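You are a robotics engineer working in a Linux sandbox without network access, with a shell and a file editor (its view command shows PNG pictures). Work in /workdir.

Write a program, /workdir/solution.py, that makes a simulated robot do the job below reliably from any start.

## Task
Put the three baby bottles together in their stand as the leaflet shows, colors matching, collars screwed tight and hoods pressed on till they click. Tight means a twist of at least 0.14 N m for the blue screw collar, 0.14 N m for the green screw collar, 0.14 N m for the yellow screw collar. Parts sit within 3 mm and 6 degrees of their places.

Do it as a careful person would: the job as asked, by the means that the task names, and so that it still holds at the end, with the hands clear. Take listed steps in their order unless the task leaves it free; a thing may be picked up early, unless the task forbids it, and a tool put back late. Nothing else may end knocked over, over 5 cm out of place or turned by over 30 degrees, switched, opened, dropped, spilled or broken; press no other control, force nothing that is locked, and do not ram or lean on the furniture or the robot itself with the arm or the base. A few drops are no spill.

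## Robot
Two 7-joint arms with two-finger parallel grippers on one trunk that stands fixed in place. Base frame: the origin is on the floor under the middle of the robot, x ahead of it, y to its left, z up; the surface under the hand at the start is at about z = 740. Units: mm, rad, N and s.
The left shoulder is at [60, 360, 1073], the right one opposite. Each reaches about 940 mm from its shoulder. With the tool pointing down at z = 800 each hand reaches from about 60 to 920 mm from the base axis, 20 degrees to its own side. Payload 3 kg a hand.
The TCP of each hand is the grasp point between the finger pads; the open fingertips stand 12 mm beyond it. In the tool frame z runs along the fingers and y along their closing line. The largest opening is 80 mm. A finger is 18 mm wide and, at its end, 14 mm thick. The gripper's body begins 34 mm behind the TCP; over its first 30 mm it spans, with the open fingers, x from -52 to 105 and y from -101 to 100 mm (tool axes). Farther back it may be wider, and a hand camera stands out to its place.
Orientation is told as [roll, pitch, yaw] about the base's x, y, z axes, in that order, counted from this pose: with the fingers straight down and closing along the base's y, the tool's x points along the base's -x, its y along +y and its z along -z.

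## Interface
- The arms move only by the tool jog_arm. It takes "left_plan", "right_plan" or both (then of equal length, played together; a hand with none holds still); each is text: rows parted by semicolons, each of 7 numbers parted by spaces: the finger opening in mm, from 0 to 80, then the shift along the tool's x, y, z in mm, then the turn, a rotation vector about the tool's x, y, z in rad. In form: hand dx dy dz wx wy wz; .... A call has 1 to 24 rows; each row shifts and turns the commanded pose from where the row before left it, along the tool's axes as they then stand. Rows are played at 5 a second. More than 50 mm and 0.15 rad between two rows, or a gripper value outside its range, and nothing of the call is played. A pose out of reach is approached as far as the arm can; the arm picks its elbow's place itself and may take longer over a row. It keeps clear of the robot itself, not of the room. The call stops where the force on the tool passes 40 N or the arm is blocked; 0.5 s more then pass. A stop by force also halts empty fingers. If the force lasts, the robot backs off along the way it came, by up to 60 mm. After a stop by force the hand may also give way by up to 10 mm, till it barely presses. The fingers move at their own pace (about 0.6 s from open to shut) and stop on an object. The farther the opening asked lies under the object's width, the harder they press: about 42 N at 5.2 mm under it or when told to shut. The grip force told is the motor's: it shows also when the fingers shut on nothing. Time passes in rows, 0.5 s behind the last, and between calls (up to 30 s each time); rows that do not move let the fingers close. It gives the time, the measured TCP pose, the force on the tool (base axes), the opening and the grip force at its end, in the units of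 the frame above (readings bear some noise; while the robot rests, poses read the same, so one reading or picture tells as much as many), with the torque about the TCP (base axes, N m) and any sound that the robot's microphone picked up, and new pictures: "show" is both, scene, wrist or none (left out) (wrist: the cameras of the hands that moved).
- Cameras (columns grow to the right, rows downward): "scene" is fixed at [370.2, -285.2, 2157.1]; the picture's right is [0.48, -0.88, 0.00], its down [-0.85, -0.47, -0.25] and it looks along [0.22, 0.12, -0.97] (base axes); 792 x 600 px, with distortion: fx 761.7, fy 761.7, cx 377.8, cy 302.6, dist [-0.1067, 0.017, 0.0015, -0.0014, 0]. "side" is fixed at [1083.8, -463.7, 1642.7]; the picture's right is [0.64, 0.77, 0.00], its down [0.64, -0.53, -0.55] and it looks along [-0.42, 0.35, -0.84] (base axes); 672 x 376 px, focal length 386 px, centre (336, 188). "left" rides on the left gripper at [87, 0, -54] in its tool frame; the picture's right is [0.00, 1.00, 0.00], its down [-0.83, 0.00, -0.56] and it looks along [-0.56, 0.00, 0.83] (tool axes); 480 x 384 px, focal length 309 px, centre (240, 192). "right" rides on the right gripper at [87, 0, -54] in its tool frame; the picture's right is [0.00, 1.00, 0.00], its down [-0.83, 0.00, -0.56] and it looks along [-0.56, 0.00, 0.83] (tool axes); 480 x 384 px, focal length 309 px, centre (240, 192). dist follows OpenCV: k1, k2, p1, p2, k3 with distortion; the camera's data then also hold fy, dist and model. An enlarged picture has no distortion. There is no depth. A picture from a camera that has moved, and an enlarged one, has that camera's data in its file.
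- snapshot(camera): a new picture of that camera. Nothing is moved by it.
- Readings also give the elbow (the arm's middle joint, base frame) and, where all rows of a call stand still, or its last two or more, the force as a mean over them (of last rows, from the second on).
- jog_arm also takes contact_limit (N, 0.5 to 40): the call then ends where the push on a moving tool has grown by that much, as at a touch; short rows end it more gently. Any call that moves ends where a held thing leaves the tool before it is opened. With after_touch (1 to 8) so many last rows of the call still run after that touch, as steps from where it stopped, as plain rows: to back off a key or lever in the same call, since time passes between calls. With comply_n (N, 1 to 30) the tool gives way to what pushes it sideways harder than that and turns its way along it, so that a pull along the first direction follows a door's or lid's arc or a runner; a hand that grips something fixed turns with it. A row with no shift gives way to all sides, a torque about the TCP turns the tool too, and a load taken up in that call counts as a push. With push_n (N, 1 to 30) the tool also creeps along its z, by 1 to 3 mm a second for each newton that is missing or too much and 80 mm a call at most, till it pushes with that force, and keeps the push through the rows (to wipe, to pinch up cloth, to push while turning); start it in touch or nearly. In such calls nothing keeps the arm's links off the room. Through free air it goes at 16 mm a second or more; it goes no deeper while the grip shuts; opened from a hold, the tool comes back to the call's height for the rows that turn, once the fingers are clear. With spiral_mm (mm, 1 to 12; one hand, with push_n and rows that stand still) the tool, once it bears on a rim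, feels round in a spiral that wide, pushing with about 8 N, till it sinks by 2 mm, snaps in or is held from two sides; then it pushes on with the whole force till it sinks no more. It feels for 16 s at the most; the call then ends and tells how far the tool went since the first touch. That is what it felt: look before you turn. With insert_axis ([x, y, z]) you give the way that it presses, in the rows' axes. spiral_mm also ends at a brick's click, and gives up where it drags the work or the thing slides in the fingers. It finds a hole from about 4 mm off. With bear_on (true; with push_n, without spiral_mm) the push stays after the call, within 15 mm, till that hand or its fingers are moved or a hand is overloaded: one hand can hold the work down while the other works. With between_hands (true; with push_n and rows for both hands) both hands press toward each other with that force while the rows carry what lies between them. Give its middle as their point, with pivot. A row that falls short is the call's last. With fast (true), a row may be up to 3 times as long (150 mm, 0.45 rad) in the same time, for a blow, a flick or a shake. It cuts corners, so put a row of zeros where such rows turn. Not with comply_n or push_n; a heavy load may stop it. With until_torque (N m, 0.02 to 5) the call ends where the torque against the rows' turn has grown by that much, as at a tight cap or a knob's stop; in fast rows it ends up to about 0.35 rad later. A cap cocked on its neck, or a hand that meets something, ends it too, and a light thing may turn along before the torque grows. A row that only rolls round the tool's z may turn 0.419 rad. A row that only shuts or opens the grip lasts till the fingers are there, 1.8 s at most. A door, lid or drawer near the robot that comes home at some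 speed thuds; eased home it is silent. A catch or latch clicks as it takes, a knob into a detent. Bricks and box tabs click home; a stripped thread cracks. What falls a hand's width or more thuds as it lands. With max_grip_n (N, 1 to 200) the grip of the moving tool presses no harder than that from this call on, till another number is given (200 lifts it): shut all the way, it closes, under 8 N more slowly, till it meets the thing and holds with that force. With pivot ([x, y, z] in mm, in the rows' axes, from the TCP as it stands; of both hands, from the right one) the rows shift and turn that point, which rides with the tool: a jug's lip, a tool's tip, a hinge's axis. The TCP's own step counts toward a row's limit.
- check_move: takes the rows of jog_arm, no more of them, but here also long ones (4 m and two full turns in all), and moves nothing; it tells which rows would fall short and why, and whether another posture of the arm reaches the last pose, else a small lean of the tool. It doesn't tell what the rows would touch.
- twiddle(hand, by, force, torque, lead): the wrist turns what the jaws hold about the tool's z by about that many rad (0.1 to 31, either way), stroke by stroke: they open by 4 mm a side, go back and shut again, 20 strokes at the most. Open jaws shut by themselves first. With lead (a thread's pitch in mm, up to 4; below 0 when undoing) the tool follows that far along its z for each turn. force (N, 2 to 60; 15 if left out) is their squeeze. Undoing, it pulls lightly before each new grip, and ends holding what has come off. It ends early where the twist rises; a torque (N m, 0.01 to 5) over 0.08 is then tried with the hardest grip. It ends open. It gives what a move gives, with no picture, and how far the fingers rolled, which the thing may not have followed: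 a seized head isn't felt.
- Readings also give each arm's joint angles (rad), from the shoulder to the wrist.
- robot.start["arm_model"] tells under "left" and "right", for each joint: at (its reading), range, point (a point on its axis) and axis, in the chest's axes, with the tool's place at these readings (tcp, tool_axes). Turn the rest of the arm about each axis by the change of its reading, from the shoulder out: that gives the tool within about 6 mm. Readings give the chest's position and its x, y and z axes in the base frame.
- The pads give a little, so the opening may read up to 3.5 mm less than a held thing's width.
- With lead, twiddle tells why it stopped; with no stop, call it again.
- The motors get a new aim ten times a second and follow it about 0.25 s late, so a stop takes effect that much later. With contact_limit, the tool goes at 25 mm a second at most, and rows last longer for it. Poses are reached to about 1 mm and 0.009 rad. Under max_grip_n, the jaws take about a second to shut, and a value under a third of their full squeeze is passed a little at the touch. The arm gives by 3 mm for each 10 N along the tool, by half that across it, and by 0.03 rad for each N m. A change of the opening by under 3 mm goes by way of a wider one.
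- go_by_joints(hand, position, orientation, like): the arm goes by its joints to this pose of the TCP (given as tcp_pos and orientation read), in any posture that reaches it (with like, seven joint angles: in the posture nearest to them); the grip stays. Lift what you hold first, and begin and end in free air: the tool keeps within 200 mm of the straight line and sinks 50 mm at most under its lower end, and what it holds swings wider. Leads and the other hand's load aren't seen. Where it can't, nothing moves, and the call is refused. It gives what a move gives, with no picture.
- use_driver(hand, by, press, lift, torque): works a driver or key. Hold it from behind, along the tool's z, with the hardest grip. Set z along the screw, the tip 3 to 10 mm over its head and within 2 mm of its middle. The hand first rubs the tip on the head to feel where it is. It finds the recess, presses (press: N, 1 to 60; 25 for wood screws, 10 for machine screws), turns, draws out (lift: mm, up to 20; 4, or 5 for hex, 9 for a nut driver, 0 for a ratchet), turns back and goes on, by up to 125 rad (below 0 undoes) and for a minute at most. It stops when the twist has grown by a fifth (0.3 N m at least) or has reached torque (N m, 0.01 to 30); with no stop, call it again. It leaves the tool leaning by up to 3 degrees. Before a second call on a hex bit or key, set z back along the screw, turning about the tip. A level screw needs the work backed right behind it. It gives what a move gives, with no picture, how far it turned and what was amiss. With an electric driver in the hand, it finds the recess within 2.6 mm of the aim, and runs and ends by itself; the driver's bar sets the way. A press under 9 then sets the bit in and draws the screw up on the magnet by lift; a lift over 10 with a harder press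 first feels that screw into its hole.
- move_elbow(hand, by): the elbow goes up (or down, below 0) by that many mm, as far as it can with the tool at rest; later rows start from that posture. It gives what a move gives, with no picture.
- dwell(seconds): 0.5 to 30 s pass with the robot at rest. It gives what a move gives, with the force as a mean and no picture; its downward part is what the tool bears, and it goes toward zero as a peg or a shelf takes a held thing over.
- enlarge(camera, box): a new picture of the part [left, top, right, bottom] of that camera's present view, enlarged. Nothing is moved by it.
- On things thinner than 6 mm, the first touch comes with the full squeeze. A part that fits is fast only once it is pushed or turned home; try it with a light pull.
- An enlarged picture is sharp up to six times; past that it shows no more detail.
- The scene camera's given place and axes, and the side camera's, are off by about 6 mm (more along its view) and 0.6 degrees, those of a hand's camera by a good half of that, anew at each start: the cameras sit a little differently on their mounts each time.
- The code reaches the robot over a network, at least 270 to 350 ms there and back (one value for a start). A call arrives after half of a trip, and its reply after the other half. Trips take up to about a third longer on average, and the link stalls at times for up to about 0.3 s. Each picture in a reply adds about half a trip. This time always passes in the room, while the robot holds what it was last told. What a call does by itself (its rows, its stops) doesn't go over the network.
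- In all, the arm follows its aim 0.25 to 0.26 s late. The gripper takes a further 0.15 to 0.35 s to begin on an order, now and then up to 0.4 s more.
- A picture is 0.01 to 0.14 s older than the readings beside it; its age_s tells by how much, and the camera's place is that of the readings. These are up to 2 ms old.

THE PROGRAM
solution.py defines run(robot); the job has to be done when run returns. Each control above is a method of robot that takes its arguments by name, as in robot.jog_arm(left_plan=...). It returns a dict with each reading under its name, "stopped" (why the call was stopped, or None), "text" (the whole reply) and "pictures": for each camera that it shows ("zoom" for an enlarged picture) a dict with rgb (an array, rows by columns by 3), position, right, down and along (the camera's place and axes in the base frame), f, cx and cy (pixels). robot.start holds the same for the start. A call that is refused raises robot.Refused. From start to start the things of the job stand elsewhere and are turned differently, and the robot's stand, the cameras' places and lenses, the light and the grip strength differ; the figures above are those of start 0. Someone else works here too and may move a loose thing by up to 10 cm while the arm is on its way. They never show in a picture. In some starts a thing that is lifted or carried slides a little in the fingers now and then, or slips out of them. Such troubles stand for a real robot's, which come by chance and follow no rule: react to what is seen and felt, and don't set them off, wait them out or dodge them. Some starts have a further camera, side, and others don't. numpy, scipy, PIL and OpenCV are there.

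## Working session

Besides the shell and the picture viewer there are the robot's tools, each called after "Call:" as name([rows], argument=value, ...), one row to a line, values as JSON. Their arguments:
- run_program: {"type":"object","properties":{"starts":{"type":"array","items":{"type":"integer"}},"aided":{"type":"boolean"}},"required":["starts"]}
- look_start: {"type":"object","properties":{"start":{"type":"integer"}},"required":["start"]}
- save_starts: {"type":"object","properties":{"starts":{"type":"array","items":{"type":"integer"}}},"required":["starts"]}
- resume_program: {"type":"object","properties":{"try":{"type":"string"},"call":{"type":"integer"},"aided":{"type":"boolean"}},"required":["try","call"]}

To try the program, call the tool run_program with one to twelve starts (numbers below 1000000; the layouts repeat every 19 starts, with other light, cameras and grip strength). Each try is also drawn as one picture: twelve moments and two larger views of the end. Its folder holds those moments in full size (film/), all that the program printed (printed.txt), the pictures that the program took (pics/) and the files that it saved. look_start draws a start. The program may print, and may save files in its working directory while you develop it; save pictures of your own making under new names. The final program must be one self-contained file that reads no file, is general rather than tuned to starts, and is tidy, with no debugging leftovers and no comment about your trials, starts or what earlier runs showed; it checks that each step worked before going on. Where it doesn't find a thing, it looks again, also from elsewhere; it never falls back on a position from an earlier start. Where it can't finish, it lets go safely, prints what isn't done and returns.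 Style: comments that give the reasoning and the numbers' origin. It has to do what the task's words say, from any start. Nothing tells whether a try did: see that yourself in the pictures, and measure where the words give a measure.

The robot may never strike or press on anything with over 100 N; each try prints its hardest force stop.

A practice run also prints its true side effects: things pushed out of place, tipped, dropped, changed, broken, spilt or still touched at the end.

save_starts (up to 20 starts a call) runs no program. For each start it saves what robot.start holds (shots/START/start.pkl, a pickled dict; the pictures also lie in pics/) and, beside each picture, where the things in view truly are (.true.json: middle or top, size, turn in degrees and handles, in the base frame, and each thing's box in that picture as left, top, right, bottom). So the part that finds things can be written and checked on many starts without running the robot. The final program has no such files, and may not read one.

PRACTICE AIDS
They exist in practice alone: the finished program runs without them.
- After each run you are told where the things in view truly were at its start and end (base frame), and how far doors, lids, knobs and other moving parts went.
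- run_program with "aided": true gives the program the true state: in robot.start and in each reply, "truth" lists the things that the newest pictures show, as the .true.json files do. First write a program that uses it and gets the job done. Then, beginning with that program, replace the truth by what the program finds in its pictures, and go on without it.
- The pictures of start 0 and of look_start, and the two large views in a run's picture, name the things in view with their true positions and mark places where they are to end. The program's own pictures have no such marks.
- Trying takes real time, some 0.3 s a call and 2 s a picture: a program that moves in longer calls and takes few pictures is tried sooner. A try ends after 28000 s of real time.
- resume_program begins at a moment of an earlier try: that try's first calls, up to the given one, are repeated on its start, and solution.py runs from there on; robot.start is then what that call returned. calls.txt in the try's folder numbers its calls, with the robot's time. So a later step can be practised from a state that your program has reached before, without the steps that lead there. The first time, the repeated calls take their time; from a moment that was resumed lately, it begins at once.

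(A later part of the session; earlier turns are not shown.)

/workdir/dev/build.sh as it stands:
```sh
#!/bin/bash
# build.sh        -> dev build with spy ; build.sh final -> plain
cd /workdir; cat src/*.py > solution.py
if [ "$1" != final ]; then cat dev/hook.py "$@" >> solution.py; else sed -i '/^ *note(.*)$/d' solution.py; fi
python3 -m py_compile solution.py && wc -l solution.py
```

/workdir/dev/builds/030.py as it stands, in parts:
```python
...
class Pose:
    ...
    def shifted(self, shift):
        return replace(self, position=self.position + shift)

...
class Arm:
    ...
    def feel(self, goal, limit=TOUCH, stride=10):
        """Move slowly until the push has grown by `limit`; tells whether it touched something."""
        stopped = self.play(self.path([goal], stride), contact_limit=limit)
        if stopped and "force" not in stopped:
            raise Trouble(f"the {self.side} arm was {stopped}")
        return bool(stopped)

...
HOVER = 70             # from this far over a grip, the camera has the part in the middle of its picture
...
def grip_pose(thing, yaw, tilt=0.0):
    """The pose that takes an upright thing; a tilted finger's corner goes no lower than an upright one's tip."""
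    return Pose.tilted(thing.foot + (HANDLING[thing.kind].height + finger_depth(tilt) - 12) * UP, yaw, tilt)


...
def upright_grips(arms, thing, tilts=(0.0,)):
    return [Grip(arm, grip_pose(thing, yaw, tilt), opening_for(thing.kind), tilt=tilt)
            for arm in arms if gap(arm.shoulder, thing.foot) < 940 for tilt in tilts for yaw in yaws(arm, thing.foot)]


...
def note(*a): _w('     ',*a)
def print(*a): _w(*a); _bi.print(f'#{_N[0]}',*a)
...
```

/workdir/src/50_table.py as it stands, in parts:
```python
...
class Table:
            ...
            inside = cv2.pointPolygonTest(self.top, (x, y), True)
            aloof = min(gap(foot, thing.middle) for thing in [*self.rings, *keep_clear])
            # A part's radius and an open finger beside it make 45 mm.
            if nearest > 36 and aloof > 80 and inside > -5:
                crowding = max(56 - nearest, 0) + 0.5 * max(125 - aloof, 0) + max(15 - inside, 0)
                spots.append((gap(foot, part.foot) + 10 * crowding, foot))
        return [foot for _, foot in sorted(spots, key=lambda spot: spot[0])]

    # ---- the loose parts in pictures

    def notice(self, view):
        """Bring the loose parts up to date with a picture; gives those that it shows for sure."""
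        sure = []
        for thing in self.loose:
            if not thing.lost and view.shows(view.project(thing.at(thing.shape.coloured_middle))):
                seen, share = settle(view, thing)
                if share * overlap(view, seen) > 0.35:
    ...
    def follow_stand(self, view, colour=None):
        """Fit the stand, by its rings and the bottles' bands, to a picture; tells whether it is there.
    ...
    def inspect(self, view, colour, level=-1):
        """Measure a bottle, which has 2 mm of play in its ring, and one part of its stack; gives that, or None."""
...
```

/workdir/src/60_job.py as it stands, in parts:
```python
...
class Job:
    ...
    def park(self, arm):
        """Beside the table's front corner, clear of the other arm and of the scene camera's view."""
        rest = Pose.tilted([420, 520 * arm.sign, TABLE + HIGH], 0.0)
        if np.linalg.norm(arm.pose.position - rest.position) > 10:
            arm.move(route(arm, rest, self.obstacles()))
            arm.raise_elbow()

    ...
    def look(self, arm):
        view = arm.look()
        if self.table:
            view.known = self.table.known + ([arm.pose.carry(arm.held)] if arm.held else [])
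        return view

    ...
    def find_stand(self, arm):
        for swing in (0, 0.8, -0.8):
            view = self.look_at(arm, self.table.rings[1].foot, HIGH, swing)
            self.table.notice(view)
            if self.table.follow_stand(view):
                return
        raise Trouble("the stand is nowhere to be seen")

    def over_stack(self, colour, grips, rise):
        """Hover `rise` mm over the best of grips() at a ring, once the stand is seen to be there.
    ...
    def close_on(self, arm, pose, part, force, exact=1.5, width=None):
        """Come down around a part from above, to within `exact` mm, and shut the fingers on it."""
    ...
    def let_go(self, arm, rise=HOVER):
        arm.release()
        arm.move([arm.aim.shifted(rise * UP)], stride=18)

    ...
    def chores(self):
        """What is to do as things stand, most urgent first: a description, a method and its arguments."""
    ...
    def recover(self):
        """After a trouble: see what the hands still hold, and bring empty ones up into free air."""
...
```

Call:
run_program(starts=[304,305,306,310,307,308,309,311])

```text
start 304: the program ran to its end; ended at 1284 s after 584 calls; force stops 0; side effects: none; picture: runs/030_start304/film.png
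truly, at the start (base frame, mm): baby bottle stand middle [819.0, 38.0, 754.0], turned -87.0 degrees; blue baby bottle middle [684.0, 11.0, 794.0], turned 75.0 degrees; bottle nipple middle [771.0, 361.0, 761.0], turned 119.0 degrees; green baby bottle middle [649.0, -361.0, 794.0], turned 85.0 degrees; bottle nipple middle [617.0, -72.0, 761.0], turned -179.0 degrees; yellow baby bottle middle [846.0, -256.0, 794.0], turned 40.0 degrees; bottle nipple middle [715.0, -59.0, 761.0], turned -53.0 degrees; blue screw collar middle [845.0, -378.0, 748.0], turned 158.0 degrees; blue bottle hood middle [698.0, 362.0, 762.0], turned 64.0 degrees; green screw collar middle [610.0, -2.0, 748.0], turned 77.0 degrees; green bottle hood middle [849.0, -460.0, 762.0], turned -156.0 degrees; yellow screw collar middle [740.0, -291.0, 748.0], turned 5.0 degrees; yellow bottle hood middle [709.0, 195.0, 762.0], turned 107.0 degrees
truly, at the end (base frame, mm): baby bottle stand middle [779.0, 46.0, 754.0], turned -96.0 degrees; blue baby bottle middle [787.0, 121.0, 800.0], turned 99.0 degrees; bottle nipple middle [779.0, 46.0, 869.0], turned 66.0 degrees; green baby bottle middle [779.0, 46.0, 800.0], turned 58.0 degrees; bottle nipple middle [787.0, 121.0, 869.0], turned -173.0 degrees; yellow baby bottle middle [771.0, -30.0, 800.0], turned 94.0 degrees; bottle nipple middle [772.0, -30.0, 869.0], turned -54.0 degrees; blue screw collar middle [787.0, 121.0, 852.0], turned -160.0 degrees; blue bottle hood middle [787.0, 121.0, 877.0], turned 19.0 degrees; green screw collar middle [779.0, 46.0, 852.0], turned 24.0 degrees; green bottle hood middle [779.0, 46.0, 877.0], turned -130.0 degrees; yellow screw collar middle [771.0, -30.0, 852.0], turned 16.0 degrees; yellow bottle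 hood middle [771.0, -30.0, 877.0], turned 113.0 degrees
#118 While trying to put the yellow bottle in its ring: the yellow bottle slipped in the right hand.
#584 All three bottles are put together.
#584 cpu 64 wall 1485

start 305: the program ran to its end; ended at 1226 s after 542 calls; force stops 0; side effects: none; picture: runs/030_start305/film.png
truly, at the start (base frame, mm): baby bottle stand middle [698.0, -123.0, 754.0], turned -89.0 degrees; blue baby bottle middle [588.0, -111.0, 794.0], turned -167.0 degrees; bottle nipple middle [601.0, 41.0, 761.0], turned 58.0 degrees; green baby bottle middle [811.0, -176.0, 794.0], turned -81.0 degrees; bottle nipple middle [778.0, -32.0, 761.0], turned -165.0 degrees; yellow baby bottle middle [734.0, -469.0, 794.0], turned 36.0 degrees; bottle nipple middle [611.0, -188.0, 761.0], turned 147.0 degrees; blue screw collar middle [593.0, -353.0, 748.0], turned 143.0 degrees; blue bottle hood middle [650.0, 347.0, 762.0], turned -50.0 degrees; green screw collar middle [811.0, 196.0, 748.0], turned 15.0 degrees; green bottle hood middle [581.0, -268.0, 762.0], turned 172.0 degrees; yellow screw collar middle [784.0, -351.0, 748.0], turned 96.0 degrees; yellow bottle hood middle [561.0, 162.0, 762.0], turned -49.0 degrees
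truly, at the end (base frame, mm): baby bottle stand middle [700.0, -121.0, 754.0], turned -89.0 degrees; blue baby bottle middle [700.0, -44.0, 800.0], turned -167.0 degrees; bottle nipple middle [700.0, -44.0, 869.0], turned 47.0 degrees; green baby bottle middle [700.0, -121.0, 800.0], turned -45.0 degrees; bottle nipple middle [701.0, -197.0, 869.0], turned 121.0 degrees; yellow baby bottle middle [700.0, -197.0, 800.0], turned 87.0 degrees; bottle nipple middle [701.0, -120.0, 869.0], turned 135.0 degrees; blue screw collar middle [700.0, -44.0, 852.0], turned -140.0 degrees; blue bottle hood middle [700.0, -44.0, 877.0], turned -80.0 degrees; green screw collar middle [700.0, -121.0, 852.0], turned 18.0 degrees; green bottle hood middle [700.0, -121.0, 877.0], turned -161.0 degrees; yellow screw collar middle [700.0, -197.0, 852.0], turned 128.0 degrees; yellow bottle hood middle [700.0, -197.0, 877.0], turned -56.0 degrees
#456 While trying to put the hood on the blue bottle: the blue hood slipped in the left hand.
#542 All three bottles are put together.
#542 cpu 125 wall 1392

start 306: the program ran to its end; ended at 1140 s after 537 calls; force stops 0; side effects: none; picture: runs/030_start306/film.png
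truly, at the start (base frame, mm): baby bottle stand middle [755.0, -34.0, 754.0], turned -94.0 degrees; blue baby bottle middle [760.0, 300.0, 794.0], turned -9.0 degrees; bottle nipple middle [685.0, 404.0, 761.0], turned -3.0 degrees; green baby bottle middle [813.0, -238.0, 794.0], turned -145.0 degrees; bottle nipple middle [601.0, 93.0, 761.0], turned -111.0 degrees; yellow baby bottle middle [759.0, -332.0, 794.0], turned -1.0 degrees; bottle nipple middle [854.0, -25.0, 761.0], turned -45.0 degrees; blue screw collar middle [659.0, -310.0, 748.0], turned -39.0 degrees; blue bottle hood middle [677.0, 313.0, 762.0], turned 156.0 degrees; green screw collar middle [614.0, 205.0, 748.0], turned -106.0 degrees; green bottle hood middle [619.0, -190.0, 762.0], turned -68.0 degrees; yellow screw collar middle [614.0, -83.0, 748.0], turned 81.0 degrees; yellow bottle hood middle [841.0, 171.0, 762.0], turned -7.0 degrees
truly, at the end (base frame, mm): baby bottle stand middle [758.0, -35.0, 754.0], turned -94.0 degrees; blue baby bottle middle [763.0, 40.0, 800.0], turned -39.0 degrees; bottle nipple middle [753.0, -111.0, 869.0], turned -48.0 degrees; green baby bottle middle [758.0, -36.0, 800.0], turned -110.0 degrees; bottle nipple middle [762.0, 40.0, 869.0], turned -121.0 degrees; yellow baby bottle middle [753.0, -111.0, 800.0], turned 57.0 degrees; bottle nipple middle [759.0, -36.0, 869.0], turned 112.0 degrees; blue screw collar middle [763.0, 40.0, 852.0], turned -23.0 degrees; blue bottle hood middle [763.0, 40.0, 877.0], turned 119.0 degrees; green screw collar middle [758.0, -36.0, 852.0], turned -117.0 degrees; green bottle hood middle [758.0, -36.0, 877.0], turned -43.0 degrees; yellow screw collar middle [753.0, -111.0, 852.0], turned 89.0 degrees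; yellow bottle hood middle [753.0, -111.0, 877.0], turned 8.0 degrees
#537 All three bottles are put together.
#537 cpu 47 wall 1288

start 310: the program ran to its end; ended at 1397 s after 715 calls; force stops 0; side effects: none; picture: runs/030_start310/film.png
truly, at the start (base frame, mm): baby bottle stand middle [791.0, -87.0, 754.0], turned 40.0 degrees; blue baby bottle middle [818.0, 79.0, 794.0], turned -77.0 degrees; bottle nipple middle [713.0, -244.0, 761.0], turned -127.0 degrees; green baby bottle middle [836.0, -382.0, 794.0], turned 177.0 degrees; bottle nipple middle [757.0, -413.0, 761.0], turned 174.0 degrees; yellow baby bottle middle [747.0, -339.0, 794.0], turned -71.0 degrees; bottle nipple middle [609.0, -238.0, 761.0], turned 135.0 degrees; blue screw collar middle [926.0, -485.0, 748.0], turned 58.0 degrees; blue bottle hood middle [642.0, 169.0, 762.0], turned 67.0 degrees; green screw collar middle [625.0, 37.0, 748.0], turned 97.0 degrees; green bottle hood middle [743.0, -495.0, 762.0], turned 69.0 degrees; yellow screw collar middle [580.0, -486.0, 748.0], turned 98.0 degrees; yellow bottle hood middle [706.0, 295.0, 762.0], turned -58.0 degrees
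truly, at the end (base frame, mm): baby bottle stand middle [754.0, -104.0, 754.0], turned 65.0 degrees; blue baby bottle middle [722.0, -172.0, 800.0], turned -112.0 degrees; bottle nipple middle [755.0, -103.0, 869.0], turned -95.0 degrees; green baby bottle middle [754.0, -103.0, 800.0], turned -169.0 degrees; bottle nipple middle [788.0, -34.0, 869.0], turned -168.0 degrees; yellow baby bottle middle [787.0, -35.0, 800.0], turned -50.0 degrees; bottle nipple middle [723.0, -172.0, 869.0], turned 120.0 degrees; blue screw collar middle [722.0, -172.0, 852.0], turned 1.0 degrees; blue bottle hood middle [722.0, -172.0, 877.0], turned 41.0 degrees; green screw collar middle [754.0, -103.0, 852.0], turned 65.0 degrees; green bottle hood middle [754.0, -103.0, 877.0], turned 101.0 degrees; yellow screw collar middle [787.0, -35.0, 852.0], turned 125.0 degrees; yellow bottle hood middle [706.0, 295.0, 762.0], turned -58.0 degrees
#460 While trying to draw the stand within reach: the stand is still too far away.
#473 While trying to draw the stand within reach: the stand is still too far away.
#485 While trying to draw the stand within reach: the stand is still too far away.
#497 While trying to draw the stand within reach: the stand is still too far away.
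#510 While trying to draw the stand within reach: the stand is still too far away.
#523 While trying to draw the stand within reach: the stand is still too far away.
#536 While trying to draw the stand within reach: the stand is still too far away.
#549 While trying to draw the stand within reach: the stand is still too far away.
#602 While trying to put the hood on the yellow bottle: the hood for the yellow bottle can't be reached.
#616 While trying to put the hood on the yellow bottle: the hood for the yellow bottle can't be reached.
#630 While trying to put the hood on the yellow bottle: the hood for the yellow bottle can't be reached.
#644 While trying to put the hood on the yellow bottle: the hood for the yellow bottle can't be reached.
#658 While trying to put the hood on the yellow bottle: the hood for the yellow bottle can't be reached.
#672 While trying to put the hood on the yellow bottle: the hood for the yellow bottle can't be reached.
#686 While trying to put the hood on the yellow bottle: the hood for the yellow bottle can't be reached.
#700 While trying to put the hood on the yellow bottle: the hood for the yellow bottle can't be reached.
#715 Not done: draw the stand within reach; put the hood on the yellow bottle.
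#715 cpu 72 wall 1591

start 307: the program ran to its end; ended at 1117 s after 522 calls; force stops 0; side effects: none; picture: runs/030_start307/film.png
truly, at the start (base frame, mm): baby bottle stand middle [707.0, -40.0, 754.0], turned -103.0 degrees; blue baby bottle middle [603.0, 140.0, 794.0], turned -56.0 degrees; bottle nipple middle [606.0, 322.0, 761.0], turned 21.0 degrees; green baby bottle middle [859.0, -379.0, 794.0], turned 58.0 degrees; bottle nipple middle [558.0, -255.0, 761.0], turned 164.0 degrees; yellow baby bottle middle [767.0, -239.0, 794.0], turned 143.0 degrees; bottle nipple middle [571.0, 32.0, 761.0], turned -174.0 degrees; blue screw collar middle [611.0, -490.0, 748.0], turned -70.0 degrees; blue bottle hood middle [718.0, 136.0, 762.0], turned 144.0 degrees; green screw collar middle [857.0, 211.0, 748.0], turned -177.0 degrees; green bottle hood middle [631.0, -349.0, 762.0], turned -10.0 degrees; yellow screw collar middle [587.0, -117.0, 748.0], turned -138.0 degrees; yellow bottle hood middle [745.0, 259.0, 762.0], turned -76.0 degrees; leaflet middle [938.0, -76.0, 873.0], turned -85.0 degrees
truly, at the end (base frame, mm): baby bottle stand middle [710.0, -39.0, 754.0], turned -103.0 degrees; blue baby bottle middle [727.0, 35.0, 800.0], turned -65.0 degrees; bottle nipple middle [727.0, 35.0, 869.0], turned -5.0 degrees; green baby bottle middle [710.0, -39.0, 800.0], turned 92.0 degrees; bottle nipple middle [693.0, -112.0, 869.0], turned 170.0 degrees; yellow baby bottle middle [693.0, -113.0, 800.0], turned 160.0 degrees; bottle nipple middle [710.0, -38.0, 869.0], turned 179.0 degrees; blue screw collar middle [727.0, 35.0, 852.0], turned -22.0 degrees; blue bottle hood middle [727.0, 35.0, 877.0], turned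 131.0 degrees; green screw collar middle [710.0, -39.0, 852.0], turned -175.0 degrees; green bottle hood middle [710.0, -39.0, 877.0], turned 17.0 degrees; yellow screw collar middle [693.0, -113.0, 852.0], turned -145.0 degrees; yellow bottle hood middle [693.0, -113.0, 877.0], turned -99.0 degrees
#423 While trying to put the hood on the blue bottle: the blue hood was not where it had been.
#522 All three bottles are put together.
#522 cpu 51 wall 1336

start 308: the program ran to its end; ended at 1029 s after 510 calls; force stops 0; side effects: none; picture: runs/030_start308/film.png
truly, at the start (base frame, mm): baby bottle stand middle [747.0, -113.0, 754.0], turned -102.0 degrees; blue baby bottle middle [581.0, -158.0, 794.0], turned 122.0 degrees; bottle nipple middle [820.0, 51.0, 761.0], turned -91.0 degrees; green baby bottle middle [561.0, -338.0, 794.0], turned 91.0 degrees; bottle nipple middle [608.0, -406.0, 761.0], turned -88.0 degrees; yellow baby bottle middle [767.0, -561.0, 794.0], turned -106.0 degrees; bottle nipple middle [768.0, -331.0, 761.0], turned 116.0 degrees; blue screw collar middle [741.0, -398.0, 748.0], turned 86.0 degrees; blue bottle hood middle [577.0, 253.0, 762.0], turned 101.0 degrees; green screw collar middle [696.0, 175.0, 748.0], turned -161.0 degrees; green bottle hood middle [637.0, -554.0, 762.0], turned -147.0 degrees; yellow screw collar middle [582.0, -248.0, 748.0], turned 47.0 degrees; yellow bottle hood middle [684.0, 62.0, 762.0], turned 147.0 degrees
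truly, at the end (base frame, mm): baby bottle stand middle [751.0, -113.0, 754.0], turned -102.0 degrees; blue baby bottle middle [767.0, -38.0, 800.0], turned 117.0 degrees; bottle nipple middle [735.0, -188.0, 869.0], turned -71.0 degrees; green baby bottle middle [750.0, -112.0, 800.0], turned 118.0 degrees; bottle nipple middle [767.0, -39.0, 869.0], turned -67.0 degrees; yellow baby bottle middle [735.0, -187.0, 800.0], turned -57.0 degrees; bottle nipple middle [751.0, -112.0, 869.0], turned 121.0 degrees; blue screw collar middle [767.0, -38.0, 852.0], turned 105.0 degrees; blue bottle hood middle [767.0, -38.0, 877.0], turned 75.0 degrees; green screw collar middle [750.0, -112.0, 852.0], turned -176.0 degrees; green bottle hood middle [750.0, -112.0, 877.0], turned -100.0 degrees; yellow screw collar middle [735.0, -187.0, 852.0], turned 68.0 degrees; yellow bottle hood middle [735.0, -187.0, 877.0], turned 179.0 degrees
#510 All three bottles are put together.
#510 cpu 48 wall 1178

start 309: the program ran to its end; ended at 1339 s after 589 calls; force stops 0; side effects: none; picture: runs/030_start309/film.png
truly, at the start (base frame, mm): baby bottle stand middle [815.0, -128.0, 754.0], turned 95.0 degrees; blue baby bottle middle [689.0, 171.0, 794.0], turned 19.0 degrees; bottle nipple middle [685.0, 242.0, 761.0], turned 58.0 degrees; green baby bottle middle [704.0, -55.0, 794.0], turned -110.0 degrees; bottle nipple middle [587.0, 23.0, 761.0], turned -38.0 degrees; yellow baby bottle middle [699.0, -382.0, 794.0], turned -122.0 degrees; bottle nipple middle [599.0, 224.0, 761.0], turned -148.0 degrees; blue screw collar middle [630.0, -275.0, 748.0], turned 148.0 degrees; blue bottle hood middle [730.0, 77.0, 762.0], turned -174.0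 degrees; green screw collar middle [812.0, 172.0, 748.0], turned 90.0 degrees; green bottle hood middle [709.0, -494.0, 762.0], turned 99.0 degrees; yellow screw collar middle [644.0, -148.0, 748.0], turned -106.0 degrees; yellow bottle hood middle [701.0, 392.0, 762.0], turned 81.0 degrees; leaflet middle [985.0, -120.0, 873.0], turned -89.0 degrees
truly, at the end (base frame, mm): baby bottle stand middle [804.0, -131.0, 754.0], turned 99.0 degrees; blue baby bottle middle [817.0, -207.0, 800.0], turned -1.0 degrees; green baby bottle middle [804.0, -132.0, 800.0], turned -79.0 degrees; yellow baby bottle middle [791.0, -57.0, 800.0], turned -62.0 degrees; blue bottle hood middle [817.0, -207.0, 877.0], turned -128.0 degrees; green bottle hood middle [804.0, -132.0, 877.0], turned 162.0 degrees; yellow bottle hood middle [791.0, -57.0, 877.0], turned 62.0 degrees
#589 All three bottles are put together.
#589 cpu 141 wall 1505

start 311: the program ran to its end; ended at 1235 s after 577 calls; force stops 0; side effects: none; picture: runs/030_start311/film.png
truly, at the start (base frame, mm): baby bottle stand middle [726.0, -170.0, 754.0], turned -94.0 degrees; blue baby bottle middle [893.0, 163.0, 794.0], turned -121.0 degrees; bottle nipple middle [831.0, -179.0, 761.0], turned -107.0 degrees; green baby bottle middle [643.0, -420.0, 794.0], turned 10.0 degrees; bottle nipple middle [843.0, -291.0, 761.0], turned 90.0 degrees; yellow baby bottle middle [732.0, -346.0, 794.0], turned 153.0 degrees; bottle nipple middle [650.0, 39.0, 761.0], turned -36.0 degrees; blue screw collar middle [686.0, -524.0, 748.0], turned -166.0 degrees; blue bottle hood middle [696.0, 120.0, 762.0], turned -22.0 degrees; green screw collar middle [760.0, 20.0, 748.0], turned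 -6.0 degrees; green bottle hood middle [797.0, -496.0, 762.0], turned 88.0 degrees; yellow screw collar middle [827.0, -379.0, 748.0], turned -88.0 degrees; yellow bottle hood middle [711.0, 256.0, 762.0], turned 91.0 degrees
truly, at the end (base frame, mm): baby bottle stand middle [729.0, -171.0, 754.0], turned -94.0 degrees; blue baby bottle middle [735.0, -96.0, 800.0], turned -145.0 degrees; bottle nipple middle [724.0, -247.0, 869.0], turned 95.0 degrees; green baby bottle middle [729.0, -171.0, 800.0], turned 72.0 degrees; bottle nipple middle [730.0, -171.0, 869.0], turned 95.0 degrees; yellow baby bottle middle [723.0, -247.0, 800.0], turned -155.0 degrees; bottle nipple middle [735.0, -96.0, 869.0], turned -54.0 degrees; blue screw collar middle [735.0, -96.0, 852.0], turned -116.0 degrees; blue bottle hood middle [735.0, -96.0, 877.0], turned -30.0 degrees; green screw collar middle [729.0, -171.0, 852.0], turned 87.0 degrees; green bottle hood middle [729.0, -171.0, 877.0], turned 144.0 degrees; yellow screw collar middle [723.0, -247.0, 852.0], turned -69.0 degrees; yellow bottle hood middle [723.0, -247.0, 877.0], turned 76.0 degrees
#71 While trying to put the green bottle in its ring: the green bottle slipped in the right hand.
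#118 While trying to put the yellow bottle in its ring: the yellow bottle came to rest 23 mm over its place.
#577 All three bottles are put together.
#577 cpu 60 wall 1441
```

```bash
cd /workdir; cat dev/v.sh; grep -n "CHORE\|While" runs/030_start310/full.txt | cut -c1-120 | head -70; dev/v.sh 30_310 436 486 240
```

```text
#!/bin/bash
# v.sh RUN_START from to [width]: compact view of full.txt between call numbers, e.g. v.sh 19_4 10 50
d=/workdir/runs/$(printf %03d $((10#${1%_*})))_start${1#*_}
awk -v a=${2:-0} -v b=${3:-99999} '/^#/{n=substr($1,2)+0} n>=a&&n<=b' $d/full.txt | sed "s/ snapshot {'camera': '\(.\)[a-z]*'}/ pic \1/; s/{'contact_limit': \([0-9]*\)}/cl\1/; s/'//g; s/, /,/g; s/stopped in row \([0-9]*\) ([a-z]* hand): the/r\1/; s/; the commanded pose.*//; s/ on the tool changed by as much as was asked//; s/ \+$//; s/  */ /g; s/ t=[0-9.]*//; s/max_grip_n/g/" | tr '\n' '~' | sed 's/~ T:/ |/g' | tr '~' '\n' | cut -c1-${4:-220}
1:      CHORE find the stand and the parts
16:      CHORE calibrate the right camera
45:      CHORE calibrate the left camera
61:      CHORE draw the stand within reach
98:      CHORE put the blue bottle in its ring
142:      CHORE check the blue bottle
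147:      CHORE put the green bottle in its ring
170:      CHORE check the green bottle
175:      CHORE put the yellow bottle in its ring
197:      CHORE check the yellow bottle
202:      CHORE put the nipple on the blue bottle
223:      CHORE check the blue bottle
228:      CHORE put the nipple on the green bottle
249:      CHORE check the green bottle
254:      CHORE put the nipple on the yellow bottle
279:      CHORE check the yellow bottle
284:      CHORE put the collar on the blue bottle
329:      CHORE check the blue bottle
334:      CHORE screw the blue collar tight
416:      CHORE put the collar on the green bottle
439:      CHORE check the green bottle
444:      CHORE screw the green collar tight
520:      CHORE put the collar on the yellow bottle
544:      CHORE check the yellow bottle
549:      CHORE screw the yellow collar tight
626:      CHORE draw the stand within reach
639:While trying to draw the stand within reach: the stand is still too far away.
643:      CHORE draw the stand within reach
657:While trying to draw the stand within reach: the stand is still too far away.
661:      CHORE draw the stand within reach
674:While trying to draw the stand within reach: the stand is still too far away.
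678:      CHORE draw the stand within reach
691:While trying to draw the stand within reach: the stand is still too far away.
695:      CHORE draw the stand within reach
709:While trying to draw the stand within reach: the stand is still too far away.
713:      CHORE draw the stand within reach
727:While trying to draw the stand within reach: the stand is still too far away.
731:      CHORE draw the stand within reach
745:While trying to draw the stand within reach: the stand is still too far away.
749:      CHORE draw the stand within reach
763:While trying to draw the stand within reach: the stand is still too far away.
767:      CHORE check the blue bottle
776:      CHORE check the green bottle
785:      CHORE check the yellow bottle
794:      CHORE put the hood on the blue bottle
820:      CHORE check the blue bottle
825:      CHORE put the hood on the green bottle
850:      CHORE check the green bottle
855:      CHORE put the hood on the yellow bottle
856:While trying to put the hood on the yellow bottle: the hood for the yellow bottle can't be reached.
860:      CHORE check the blue bottle
869:      CHORE check the green bottle
878:      CHORE check the yellow bottle
887:      CHORE put the hood on the yellow bottle
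888:While trying to put the hood on the yellow bottle: the hood for the yellow bottle can't be reached.
892:      CHORE check the blue bottle
901:      CHORE check the green bottle
910:      CHORE check the yellow bottle
919:      CHORE put the hood on the yellow bottle
920:While trying to put the hood on the yellow bottle: the hood for the yellow bottle can't be reached.
924:      CHORE check the blue bottle
933:      CHORE check the green bottle
942:      CHORE check the yellow bottle
951:      CHORE put the hood on the yellow bottle
952:While trying to put the hood on the yellow bottle: the hood for the yellow bottle can't be reached.
956:      CHORE check the blue bottle
965:      CHORE check the green bottle
974:      CHORE check the yellow bottle
983:      CHORE put the hood on the yellow bottle
984:While trying to put the hood on the yellow bottle: the hood for the yellow bottle can't be reached.
#436 move/go r n=8 p=[787.5,-34.2,895.1] o=[0.0,-0.005,0.452] F=[-0.3,0.0,0.5] Tz=0.03 w=61.1
#437 pic r
 stand {blue: np.float64(0.0),green: np.float64(1.05),yellow: np.float64(1.22)} [ 0.3 -0.2] -0.001
 inspect yellow collar [-0.08 0.05 -0.33 -0.19 -0.39 0.01 -0.02] [0.75 1. ] 1.8
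#438 roll/screw r n=5 p=[788.0,-34.1,894.6] o=[-0.002,-0.002,1.522] F=[-1.1,0.5,-0.4] Tz=0.0 w=61.1
#439 feel/approach r n=3 cl4 p=[787.0,-33.8,888.7] o=[0.0,-0.002,1.52] F=[-0.2,0.2,-0.1] Tz=-0.02 w=61.1
#440 feel/approach r n=9 cl4 p=[788.2,-33.1,867.5] o=[0.0,-0.002,1.52] F=[-0.6,0.3,0.3] Tz=0.0 w=61.1
#441 feel/close_on r n=3 cl4 p=[788.3,-33.1,868.5] o=[0.0,-0.002,1.52] F=[0.8,0.4,-0.2] Tz=0.03 w=61.1
#442 grip/close_on r n=1 {g: 200} p=[788.4,-33.1,868.5] o=[-0.002,-0.002,1.52] F=[-1.0,0.3,-0.8] Tz=-0.01 w=40.9
#443 screw/work r n=4 {push_n: 28} p=[789.1,-32.0,867.8] o=[-0.007,-0.005,1.518] F=[-6.5,-2.2,25.5] Tz=-0.03 w=40.9
#444 screw/work r n=22 {push_n: 28,until_torque: 0.24} p=[788.6,-33.1,867.8] o=[0.004,-0.004,1.454] F=[-0.8,-0.8,3.9] Tz=0.01 w=40.3 STOP r3 torque grew by the amount asked
#445 release/let_go r n=2 p=[788.3,-33.1,867.8] o=[0.0,-0.005,1.452] F=[-1.9,-0.4,1.0] Tz=-0.01 w=40.3
#446 grip/release r n=1 {g: 200} p=[788.3,-33.1,867.8] o=[0.0,-0.005,1.452] F=[-0.9,0.0,-0.9] Tz=-0.02 w=54.5
#447 move/let_go r n=4 p=[789.0,-33.2,892.2] o=[0.0,-0.005,1.452] F=[0.4,0.4,0.1] Tz=0.0 w=54.5
#448 roll/screw r n=5 p=[789.0,-32.8,891.7] o=[0.003,-0.007,0.457] F=[0.0,0.4,0.1] Tz=-0.02 w=54.5
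#449 move/go r n=8 p=[787.7,-34.4,895.2] o=[0.004,-0.007,0.459] F=[1.1,0.9,0.5] Tz=-0.01 w=61.2
#450 pic r
 stand {blue: np.float64(0.0),green: np.float64(1.07),yellow: np.float64(1.22)} [0.1 0.2] -0.004
 inspect yellow collar [ 0.03 -0.01 -0.28 -0.15 -0.52 0.01 -0.02] [0.75 1. ] 1.8
 CHORE draw the stand within reach
#451 move/go r n=9 p=[756.7,-103.8,930.4] o=[-0.003,-0.005,0.396] F=[0.6,0.5,0.6] Tz=0.01 w=61.2
#452 pic r
 stand {blue: np.float64(0.95),green: np.float64(1.11),yellow: np.float64(1.22)} [-0.1 -0. ] 0.001
#453 feel/approach r n=8 cl4 p=[754.7,-103.0,877.6] o=[-0.003,-0.005,0.396] F=[-0.4,-0.4,0.7] Tz=0.03 w=61.2
#454 feel/approach r n=9 cl4 p=[755.2,-101.9,859.1] o=[-0.003,-0.005,0.396] F=[-0.3,-0.6,-0.5] Tz=0.0 w=61.2
#455 grip/close_on r n=1 {g: 200} p=[755.3,-101.9,859.2] o=[-0.003,-0.005,0.396] F=[0.9,-0.4,0.0] Tz=0.02 w=45.6
#456 feel/draw_stand_near r n=5 cl8 p=[747.1,-105.9,860.9] o=[0.002,-0.016,0.398] F=[1.0,2.7,0.8] Tz=0.04 w=45.6
#457 grip/release r n=1 {g: 200} p=[746.5,-107.4,858.8] o=[0.0,-0.007,0.391] F=[0.7,-0.1,0.0] Tz=-0.02 w=60.0
#458 move/let_go r n=6 p=[747.8,-106.8,929.2] o=[0.0,-0.007,0.391] F=[-1.1,-0.2,-0.3] Tz=0.02 w=60.0
#459 move/go r n=8 p=[623.1,-153.0,1028.7] o=[-0.003,0.009,0.342] F=[0.1,0.1,0.5] Tz=0.0 w=79.8
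#460 pic r
 stand {blue: np.float64(1.0),green: np.float64(1.16),yellow: np.float64(1.02)} [8.1 5.3] -0.001
While trying to draw the stand within reach: the stand is still too far away.

#461 move/recover l n=2 p=[422.3,522.3,1029.0] o=[-0.004,-0.004,-0.005] F=[-0.3,-0.2,0.1] Tz=0.0 w=62.0
#462 move/recover r n=2 p=[623.1,-152.9,1028.5] o=[-0.003,0.009,0.342] F=[-0.2,-1.2,0.1] Tz=0.0 w=79.8
 CHORE draw the stand within reach
#463 move/go r n=9 p=[755.9,-104.8,926.5] o=[0.0,0.012,0.381] F=[0.1,-0.7,0.4] Tz=-0.02 w=61.8
#464 pic r
 stand {blue: np.float64(0.93),green: np.float64(1.1),yellow: np.float64(1.23)} [-0.5 -0.1] -0.0
#465 feel/approach r n=7 cl4 p=[755.7,-102.7,879.0] o=[0.0,0.011,0.381] F=[-0.1,0.0,0.3] Tz=0.01 w=61.8
#466 feel/approach r n=9 cl4 p=[754.6,-102.4,859.3] o=[0.0,0.011,0.381] F=[0.9,0.2,0.5] Tz=0.02 w=61.8
#467 grip/close_on r n=1 {g: 200} p=[754.7,-102.4,859.5] o=[0.0,0.011,0.381] F=[0.3,0.1,-0.4] Tz=0.03 w=45.9
#468 feel/draw_stand_near r n=5 cl8 p=[746.6,-107.3,860.7] o=[0.003,-0.012,0.391] F=[1.1,1.6,3.3] Tz=0.02 w=45.9
#469 release/let_go r n=2 p=[746.7,-107.3,860.8] o=[0.003,-0.012,0.391] F=[0.2,2.1,1.3] Tz=0.0 w=45.9
#470 grip/release r n=1 {g: 200} p=[746.3,-108.5,859.7] o=[-0.002,-0.005,0.391] F=[0.1,1.0,0.1] Tz=0.01 w=59.7
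#471 move/let_go r n=6 p=[746.5,-108.7,929.6] o=[-0.002,-0.005,0.391] F=[0.4,-0.4,-0.1] Tz=0.0 w=59.7
#472 move/go r n=8 p=[622.0,-154.3,1032.1] o=[0.0,-0.002,0.354] F=[0.2,0.3,-0.7] Tz=-0.03 w=80.0
#473 pic r
 stand {blue: np.float64(1.1),green: np.float64(1.06),yellow: np.float64(1.07)} [8.4 5.3] -0.001
While trying to draw the stand within reach: the stand is still too far away.

#474 move/recover l n=2 p=[422.4,522.2,1029.0] o=[-0.003,-0.004,-0.005] F=[0.4,-0.2,-0.3] Tz=-0.01 w=62.0
#475 move/recover r n=2 p=[622.1,-154.2,1032.1] o=[0.0,-0.002,0.354] F=[-0.5,0.5,0.8] Tz=0.0 w=80.0
 CHORE draw the stand within reach
#476 move/go r n=9 p=[755.9,-103.4,929.1] o=[-0.004,-0.003,0.389] F=[-0.4,0.3,-0.4] Tz=-0.01 w=61.6
#477 pic r
 stand {blue: np.float64(1.0),green: np.float64(1.03),yellow: np.float64(1.22)} [-0.5 -0.1] 0.002
#478 feel/approach r n=8 cl4 p=[755.7,-102.2,879.3] o=[-0.004,-0.003,0.389] F=[0.3,-0.6,-0.4] Tz=0.01 w=61.6
#479 feel/approach r n=9 cl4 p=[754.9,-102.9,858.8] o=[-0.004,-0.003,0.389] F=[-0.2,0.3,0.6] Tz=-0.02 w=61.6
#480 grip/close_on r n=1 {g: 200} p=[754.9,-102.9,858.9] o=[-0.004,-0.003,0.389] F=[-0.1,0.1,-0.3] Tz=0.01 w=45.8
#481 feel/draw_stand_near r n=5 cl8 p=[746.4,-108.6,860.6] o=[0.0,-0.012,0.389] F=[1.7,2.4,0.6] Tz=-0.02 w=45.8
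#482 grip/release r n=1 {g: 200} p=[746.1,-109.5,859.6] o=[0.0,0.0,0.389] F=[0.6,-0.2,-0.4] Tz=-0.03 w=60.0
#483 move/let_go r n=6 p=[745.7,-108.9,928.7] o=[0.0,0.0,0.389] F=[0.1,0.3,0.1] Tz=-0.03 w=60.0
#484 move/go r n=8 p=[621.7,-153.0,1031.7] o=[0.002,-0.002,0.352] F=[0.1,-0.1,0.1] Tz=-0.01 w=79.8
#485 pic r
 stand {blue: np.float64(1.1),green: np.float64(1.17),yellow: np.float64(1.05)} [8.6 6. ] -0.001
While trying to draw the stand within reach: the stand is still too far away.

#486 move/recover l n=2 p=[422.3,522.5,1029.0] o=[-0.003,-0.004,-0.005] F=[-0.2,-0.1,0.3] Tz=-0.02 w=62.0
```

View /workdir/runs/030_start310/film.png

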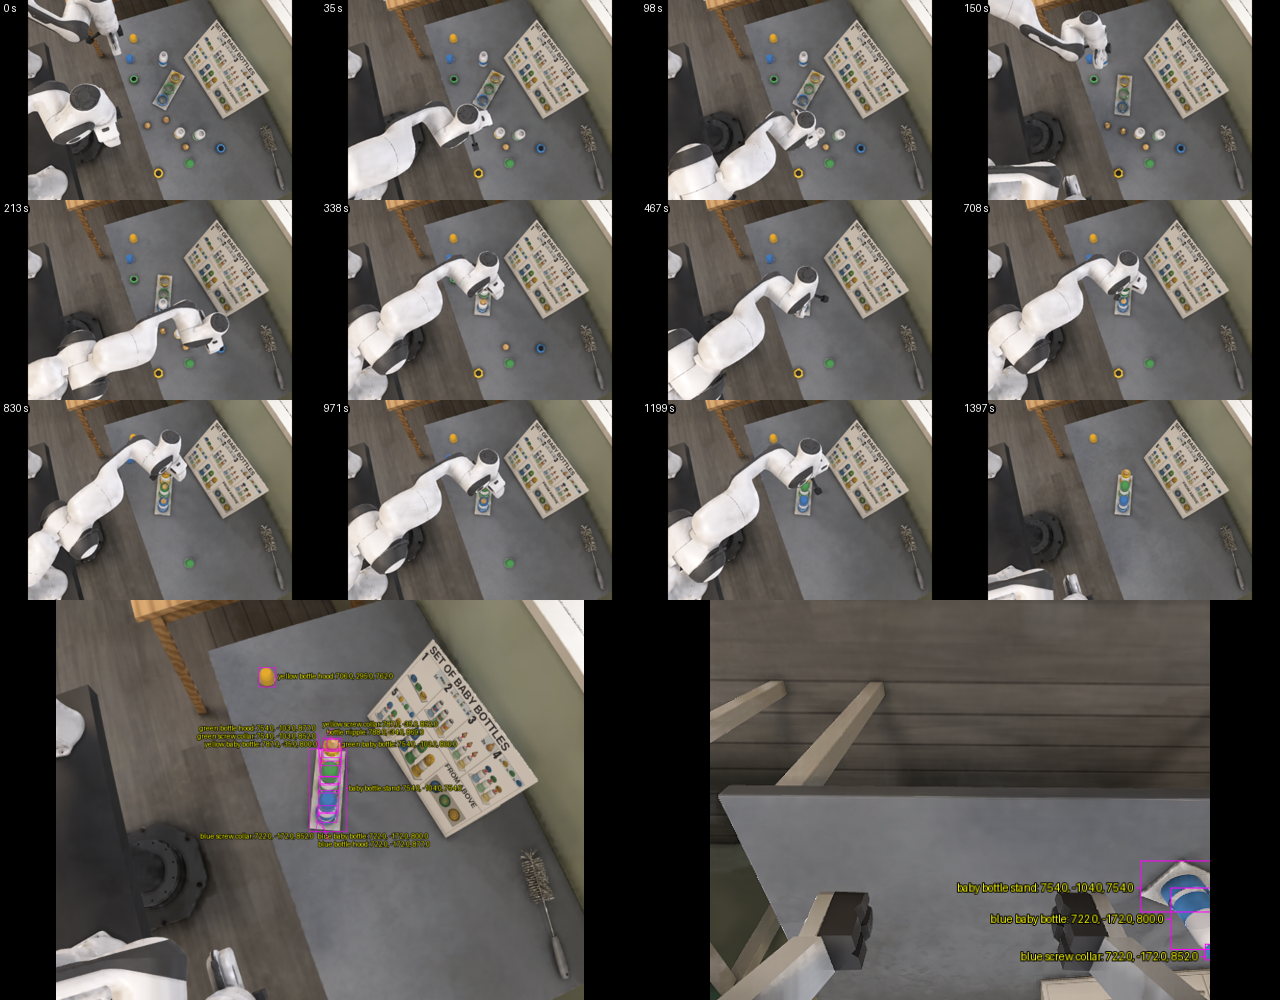

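```bash
cd /workdir; dev/v.sh 30_310 40 76 200 | grep -v "^ *$" | head -60; ls dev/*.py; cat dev/y1.py | head -40
```

```text
#40 feel/approach r n=3 cl4 p=[675.1,-294.2,777.6] o=[0.002,0.001,0.143] F=[0.4,0.2,0.0] Tz=0.02 w=25.6
#41 feel/approach r n=3 cl4 p=[675.9,-295.5,773.3] o=[0.002,0.001,0.143] F=[0.2,1.3,-0.2] Tz=-0.03 w=25.6
#42 feel/approach r n=5 cl4 p=[676.1,-294.7,765.8] o=[0.002,0.001,0.143] F=[0.1,-0.2,-0.2] Tz=-0.01 w=25.6
#43 feel/lower r n=21 cl3 p=[675.5,-294.3,763.2] o=[0.002,0.001,0.143] F=[0.4,1.0,0.5] Tz=-0.01 w=25.6 STOP r4 force
 put -0.4 0.0
#44 grip/release r n=1 {g: 200} p=[675.5,-294.3,763.2] o=[0.002,0.001,0.143] F=[0.0,-0.6,0.2] Tz=0.05 w=39.6
#45 move/let_go r n=6 p=[675.7,-295.2,833.5] o=[0.002,0.001,0.143] F=[0.0,-0.5,0.3] Tz=-0.02 w=39.6
#46 pic r
#47 move/go r n=10 p=[790.0,-87.5,832.3] o=[0.003,0.0,0.389] F=[0.2,0.0,-0.7] Tz=-0.01 w=72.5
#48 pic r
 stand {blue: np.float64(0.83),green: np.float64(0.93),yellow: np.float64(0.83)} [0.6 0.3] 0.006
#49 feel/approach r n=7 cl4 p=[789.7,-87.3,785.2] o=[0.003,0.0,0.389] F=[0.0,0.1,-0.2] Tz=0.03 w=72.5
#50 feel/approach r n=10 cl4 p=[791.1,-86.4,764.4] o=[0.003,0.0,0.389] F=[-0.1,-0.1,-0.1] Tz=0.01 w=72.5
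#51 grip/close_on r n=1 {g: 200} p=[791.1,-86.6,764.5] o=[0.002,0.0,0.389] F=[1.1,0.6,-0.1] Tz=0.01 w=59.1
#52 feel/draw_stand_near r n=13 cl8 p=[751.4,-104.7,764.5] o=[0.002,0.002,0.831] F=[-0.8,0.3,0.8] Tz=0.07 w=58.9
#53 grip/release r n=1 {g: 200} p=[751.5,-104.8,764.5] o=[0.002,0.002,0.831] F=[0.2,-0.4,0.6] Tz=0.0 w=73.1
#54 move/let_go r n=6 p=[751.0,-105.6,835.5] o=[0.002,0.002,0.831] F=[-0.4,0.3,-0.5] Tz=-0.01 w=73.1
#55 move/go r n=10 p=[628.4,-152.4,1030.5] o=[0.004,0.002,0.351] F=[-0.3,-0.1,-0.6] Tz=0.0 w=79.9
#56 pic r
 stand {blue: np.float64(0.99),green: np.float64(0.98),yellow: np.float64(0.96)} [0.7 0.6] -0.02
 CHORE put the blue bottle in its ring
#57 move/park r n=11 p=[420.4,-520.2,1033.8] o=[0.0,-0.002,-0.004] F=[0.1,0.5,-0.5] Tz=0.03 w=79.9
#58 move/go l n=18 p=[820.0,81.9,898.3] o=[-0.007,-0.147,-0.384] F=[0.0,-0.3,0.6] Tz=0.0 w=62.8
#59 pic l
#60 feel/approach l n=8 cl4 p=[818.3,77.5,844.8] o=[-0.007,-0.147,-0.384] F=[0.3,-0.1,-0.4] Tz=0.01 w=62.8
#61 feel/approach l n=9 cl4 p=[819.7,79.5,826.1] o=[-0.007,-0.147,-0.384] F=[0.9,-0.2,-0.8] Tz=-0.03 w=62.8
#62 grip/close_on l n=1 {g: 25} p=[819.8,79.5,826.2] o=[-0.005,-0.147,-0.384] F=[0.0,-0.1,-0.1] Tz=-0.02 w=48.6
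#63 pic l
 held [12.6 -0.1 85.3] [0.6 0.4 0. ] 1.0
#64 move/pick l n=3 p=[819.7,79.4,841.1] o=[-0.007,-0.147,-0.384] F=[-0.2,0.2,-0.5] Tz=0.02 w=48.6
#65 move/go l n=11 p=[703.6,84.6,897.4] o=[-0.006,-0.143,-0.436] F=[-0.4,-0.5,-1.0] Tz=0.01 w=48.6
#66 pic l
 grip [1.69,0.06,-1.78,-0.0,-0.02] [1.]
 grip [-0.34] [1.]
#67 feel/approach l n=8 cl4 p=[703.7,84.7,846.6] o=[-0.006,-0.143,-0.436] F=[0.4,0.0,-0.7] Tz=0.02 w=48.6
#68 feel/approach l n=3 cl4 p=[704.8,84.2,840.6] o=[-0.006,-0.143,-0.436] F=[1.0,-0.2,-0.2] Tz=-0.01 w=48.6
#69 feel/approach l n=6 cl4 p=[703.8,83.5,829.6] o=[-0.006,-0.143,-0.436] F=[-0.3,0.4,-0.5] Tz=0.0 w=48.6
#70 feel/lower l n=21 cl3 p=[703.9,83.2,826.4] o=[-0.006,-0.143,-0.436] F=[0.2,0.3,0.3] Tz=-0.02 w=48.6 STOP r4 force
 put -0.1 0.0
#71 grip/release l n=1 {g: 200} p=[703.9,83.2,826.4] o=[-0.006,-0.143,-0.436] F=[-0.8,-0.5,0.1] Tz=-0.01 w=62.0
#72 move/let_go l n=6 p=[703.9,83.9,896.8] o=[-0.006,-0.143,-0.436] F=[-0.2,0.2,-0.5] Tz=-0.01 w=62.0
#73 pic l
#74 move/park l n=16 p=[422.0,523.0,1028.9] o=[-0.004,-0.004,-0.005] F=[-0.1,0.5,0.9] Tz=-0.03 w=62.0
#75 move/go r n=19 p=[707.6,82.3,899.8] o=[0.0,0.0,0.633] F=[0.4,0.2,0.7] Tz=0.01 w=63.0
#76 move_elbow {hand: right,by: 16.103156104695927}
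dev/a.py
dev/b.py
dev/cap.py
dev/col.py
dev/e1.py
dev/e2.py
dev/e3.py
dev/e4.py
dev/e5.py
dev/e6.py
dev/e7.py
dev/e8.py
dev/e9.py
dev/hook.py
dev/lay.py
dev/lg.py
dev/lib.py
dev/load.py
dev/mont.py
dev/pics.py
dev/prof.py
dev/prof2.py
dev/sheet.py
dev/st_insp.py
dev/sub.py
dev/t_c2.py
dev/t_c3.py
dev/t_cal.py
dev/t_detect.py
dev/t_h.py
dev/t_leaf.py
dev/t_loc.py
dev/t_mis.py
dev/t_plan.py
dev/t_prof.py
dev/t_sh2.py
dev/t_shots.py
dev/t_stock.py
dev/t_vis.py
dev/unused.py
dev/v1.py
dev/x1.py
dev/x2.py
dev/x3.py
dev/x4.py
dev/y1.py
dev/y2.py
dev/y3.py

# deliberate drops
def _chores(job, allowed):
    fails=collections.Counter()
    for _ in range(30):
        ch=next((c for c in job.chores() if fails[c[0]]<3),None)
        if not ch or not ch[0].startswith(allowed): return
        note('CHORE',ch[0])
        try: ch[1](*ch[2:])
        except Trouble as t: print(ch[0],':',t); fails[ch[0]]+=1; job.recover(); job.unchecked.clear()
_A=('find','calib','put down','stand up')
def _run(robot):
    job=Job(robot); _chores(job,_A)
    seed=int(abs(robot.start['left_tcp_pos'][0]*10+robot.start['right_tcp_pos'][1]*1000))
    rng=np.random.default_rng(seed)
    kinds=list(rng.permutation(['bottle','hood','collar','nipple']))
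    for kind in kinds:
        opts=[(best_of(upright_grips(job.arms,p),job.table.obstacles([p])),p) for p in job.table.standing if p.kind==kind]
        opts=[o for o in opts if o[0]]
        if not opts: continue
        grip,part=min(opts,key=lambda o:o[0].cost+gap(o[1].foot,[700,0])/200); arm=grip.arm
        try:
            job.pick(grip,part)
            spots=[f for f in job.table.free_spots(part,()) if 620<f[0]<760 and gap(f,arm.shoulder)<760 and gap(f,arm.shoulder)>560]
            spot=max(spots[:60],key=lambda f:min(gap(f,t.foot) for t in job.table.known))
            tilt={'bottle':-0.9,'hood':-1.3,'collar':-1.45,'nipple':-1.3}[kind]
            for h in range({'bottle':100,'hood':50,'collar':70,'nipple':50}[kind],260,10):
                c=[Pose.tilted(spot+h*UP,y,tilt) for y in arm.bearing(spot)+np.array([2.0,-2.0,1.57,-1.57,2.3*-arm.sign,1.2,-1.2]) if abs(y-arm.middle_yaw(spot))<2.5]
                c=[p for p in c if arm.reserve(p)>20 and all(job.obstacles().room(arm,replace(p,lean=s*p.lean),70,arm.held)>10 for s in (0,.5,1))]
                if c: break
            pose=c[0]; job.go(arm,replace(pose,lean=0*UP)); arm.move([pose])
            job.table.loose.append(replace(arm.pose.carry(arm.held),lost=True)); arm.release(); arm.play([arm.aim]*3)
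            arm.move([arm.aim.shifted(90*UP)]); arm.move([replace(arm.aim,lean=0*UP)])
            print('DROPPED',part,h)
        except Trouble as t: print('exp',t); job.recover()
        _chores(job,_A)
    for a in job.arms: job.park(a)
```

```bash
cd /workdir; cat > dev/z1.py <<'E'

def _chores(job, allowed):
    fails=collections.Counter()
    for _ in range(30):
        ch=next((c for c in job.chores() if fails[c[0]]<3),None)
        if not ch or not ch[0].startswith(allowed): return
        note('CHORE',ch[0])
        try: ch[1](*ch[2:])
        except Trouble as t: print(ch[0],':',t); fails[ch[0]]+=1; job.recover()
def _truth(robot,tag):
    T=robot.snapshot(camera='side' if 'side' in robot.start['pictures'] else 'scene').get('truth',[])
    T=T+robot.log[-2][2].get('truth',[])
    d={t['name']:t for t in T}
    print(tag,[(n[:6],np.round(t['centre'],1).tolist()[:2],round(t['tilt'],1),round(t['yaw'])) for n,t in d.items() if 'stand' in n or n=='green baby bottle'])
def _run(robot):
    job=Job(robot); _chores(job,('find','calib','put down','stand up','draw','check','bring','put the blue bottle','put the green bottle','put the yellow bottle'))
    stack=job.table.stacks['green']
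    for dist,off in ((14,0),(14,1.2),(26,0),(26,1.2)):
        arm=job.arms[1]
        grips=lambda:[replace(g,cost=30*abs(g.pose.yaw+off)) for g in upright_grips([arm],stack[-1])]
        grip,view=job.over_stack('green',grips,HOVER)
        job.table.inspect(view,'green')
        _truth(robot,f'before {dist} yaw {grip.pose.yaw:.2f}')
        h=stack[-1]
        job.close_on(arm,grip_pose(h,grip.pose.yaw,0),h,200)
        p0=arm.pose.position
        t=arm.feel(arm.aim.shifted(np.array([-dist,0,0.])),8,4)
        b=stack[0].foot
        ok=job.table.follow_stand(job.look(arm),'green')
        _truth(robot,f'pulled {t} {(arm.pose.position-p0).round(1)} F {arm.force} seen {ok} {(stack[0].foot-b).round(1)}')
        arm.feel(arm.aim.shifted((stack[0].foot-arm.pose.position)*[1,1,0]),8,4)
        job.let_go(arm)
        job.find_stand(arm)
    _truth(robot,'end')
    for a in job.arms: job.park(a)
E
dev/build.sh dev/z1.py
```

```text
2140 solution.py
```

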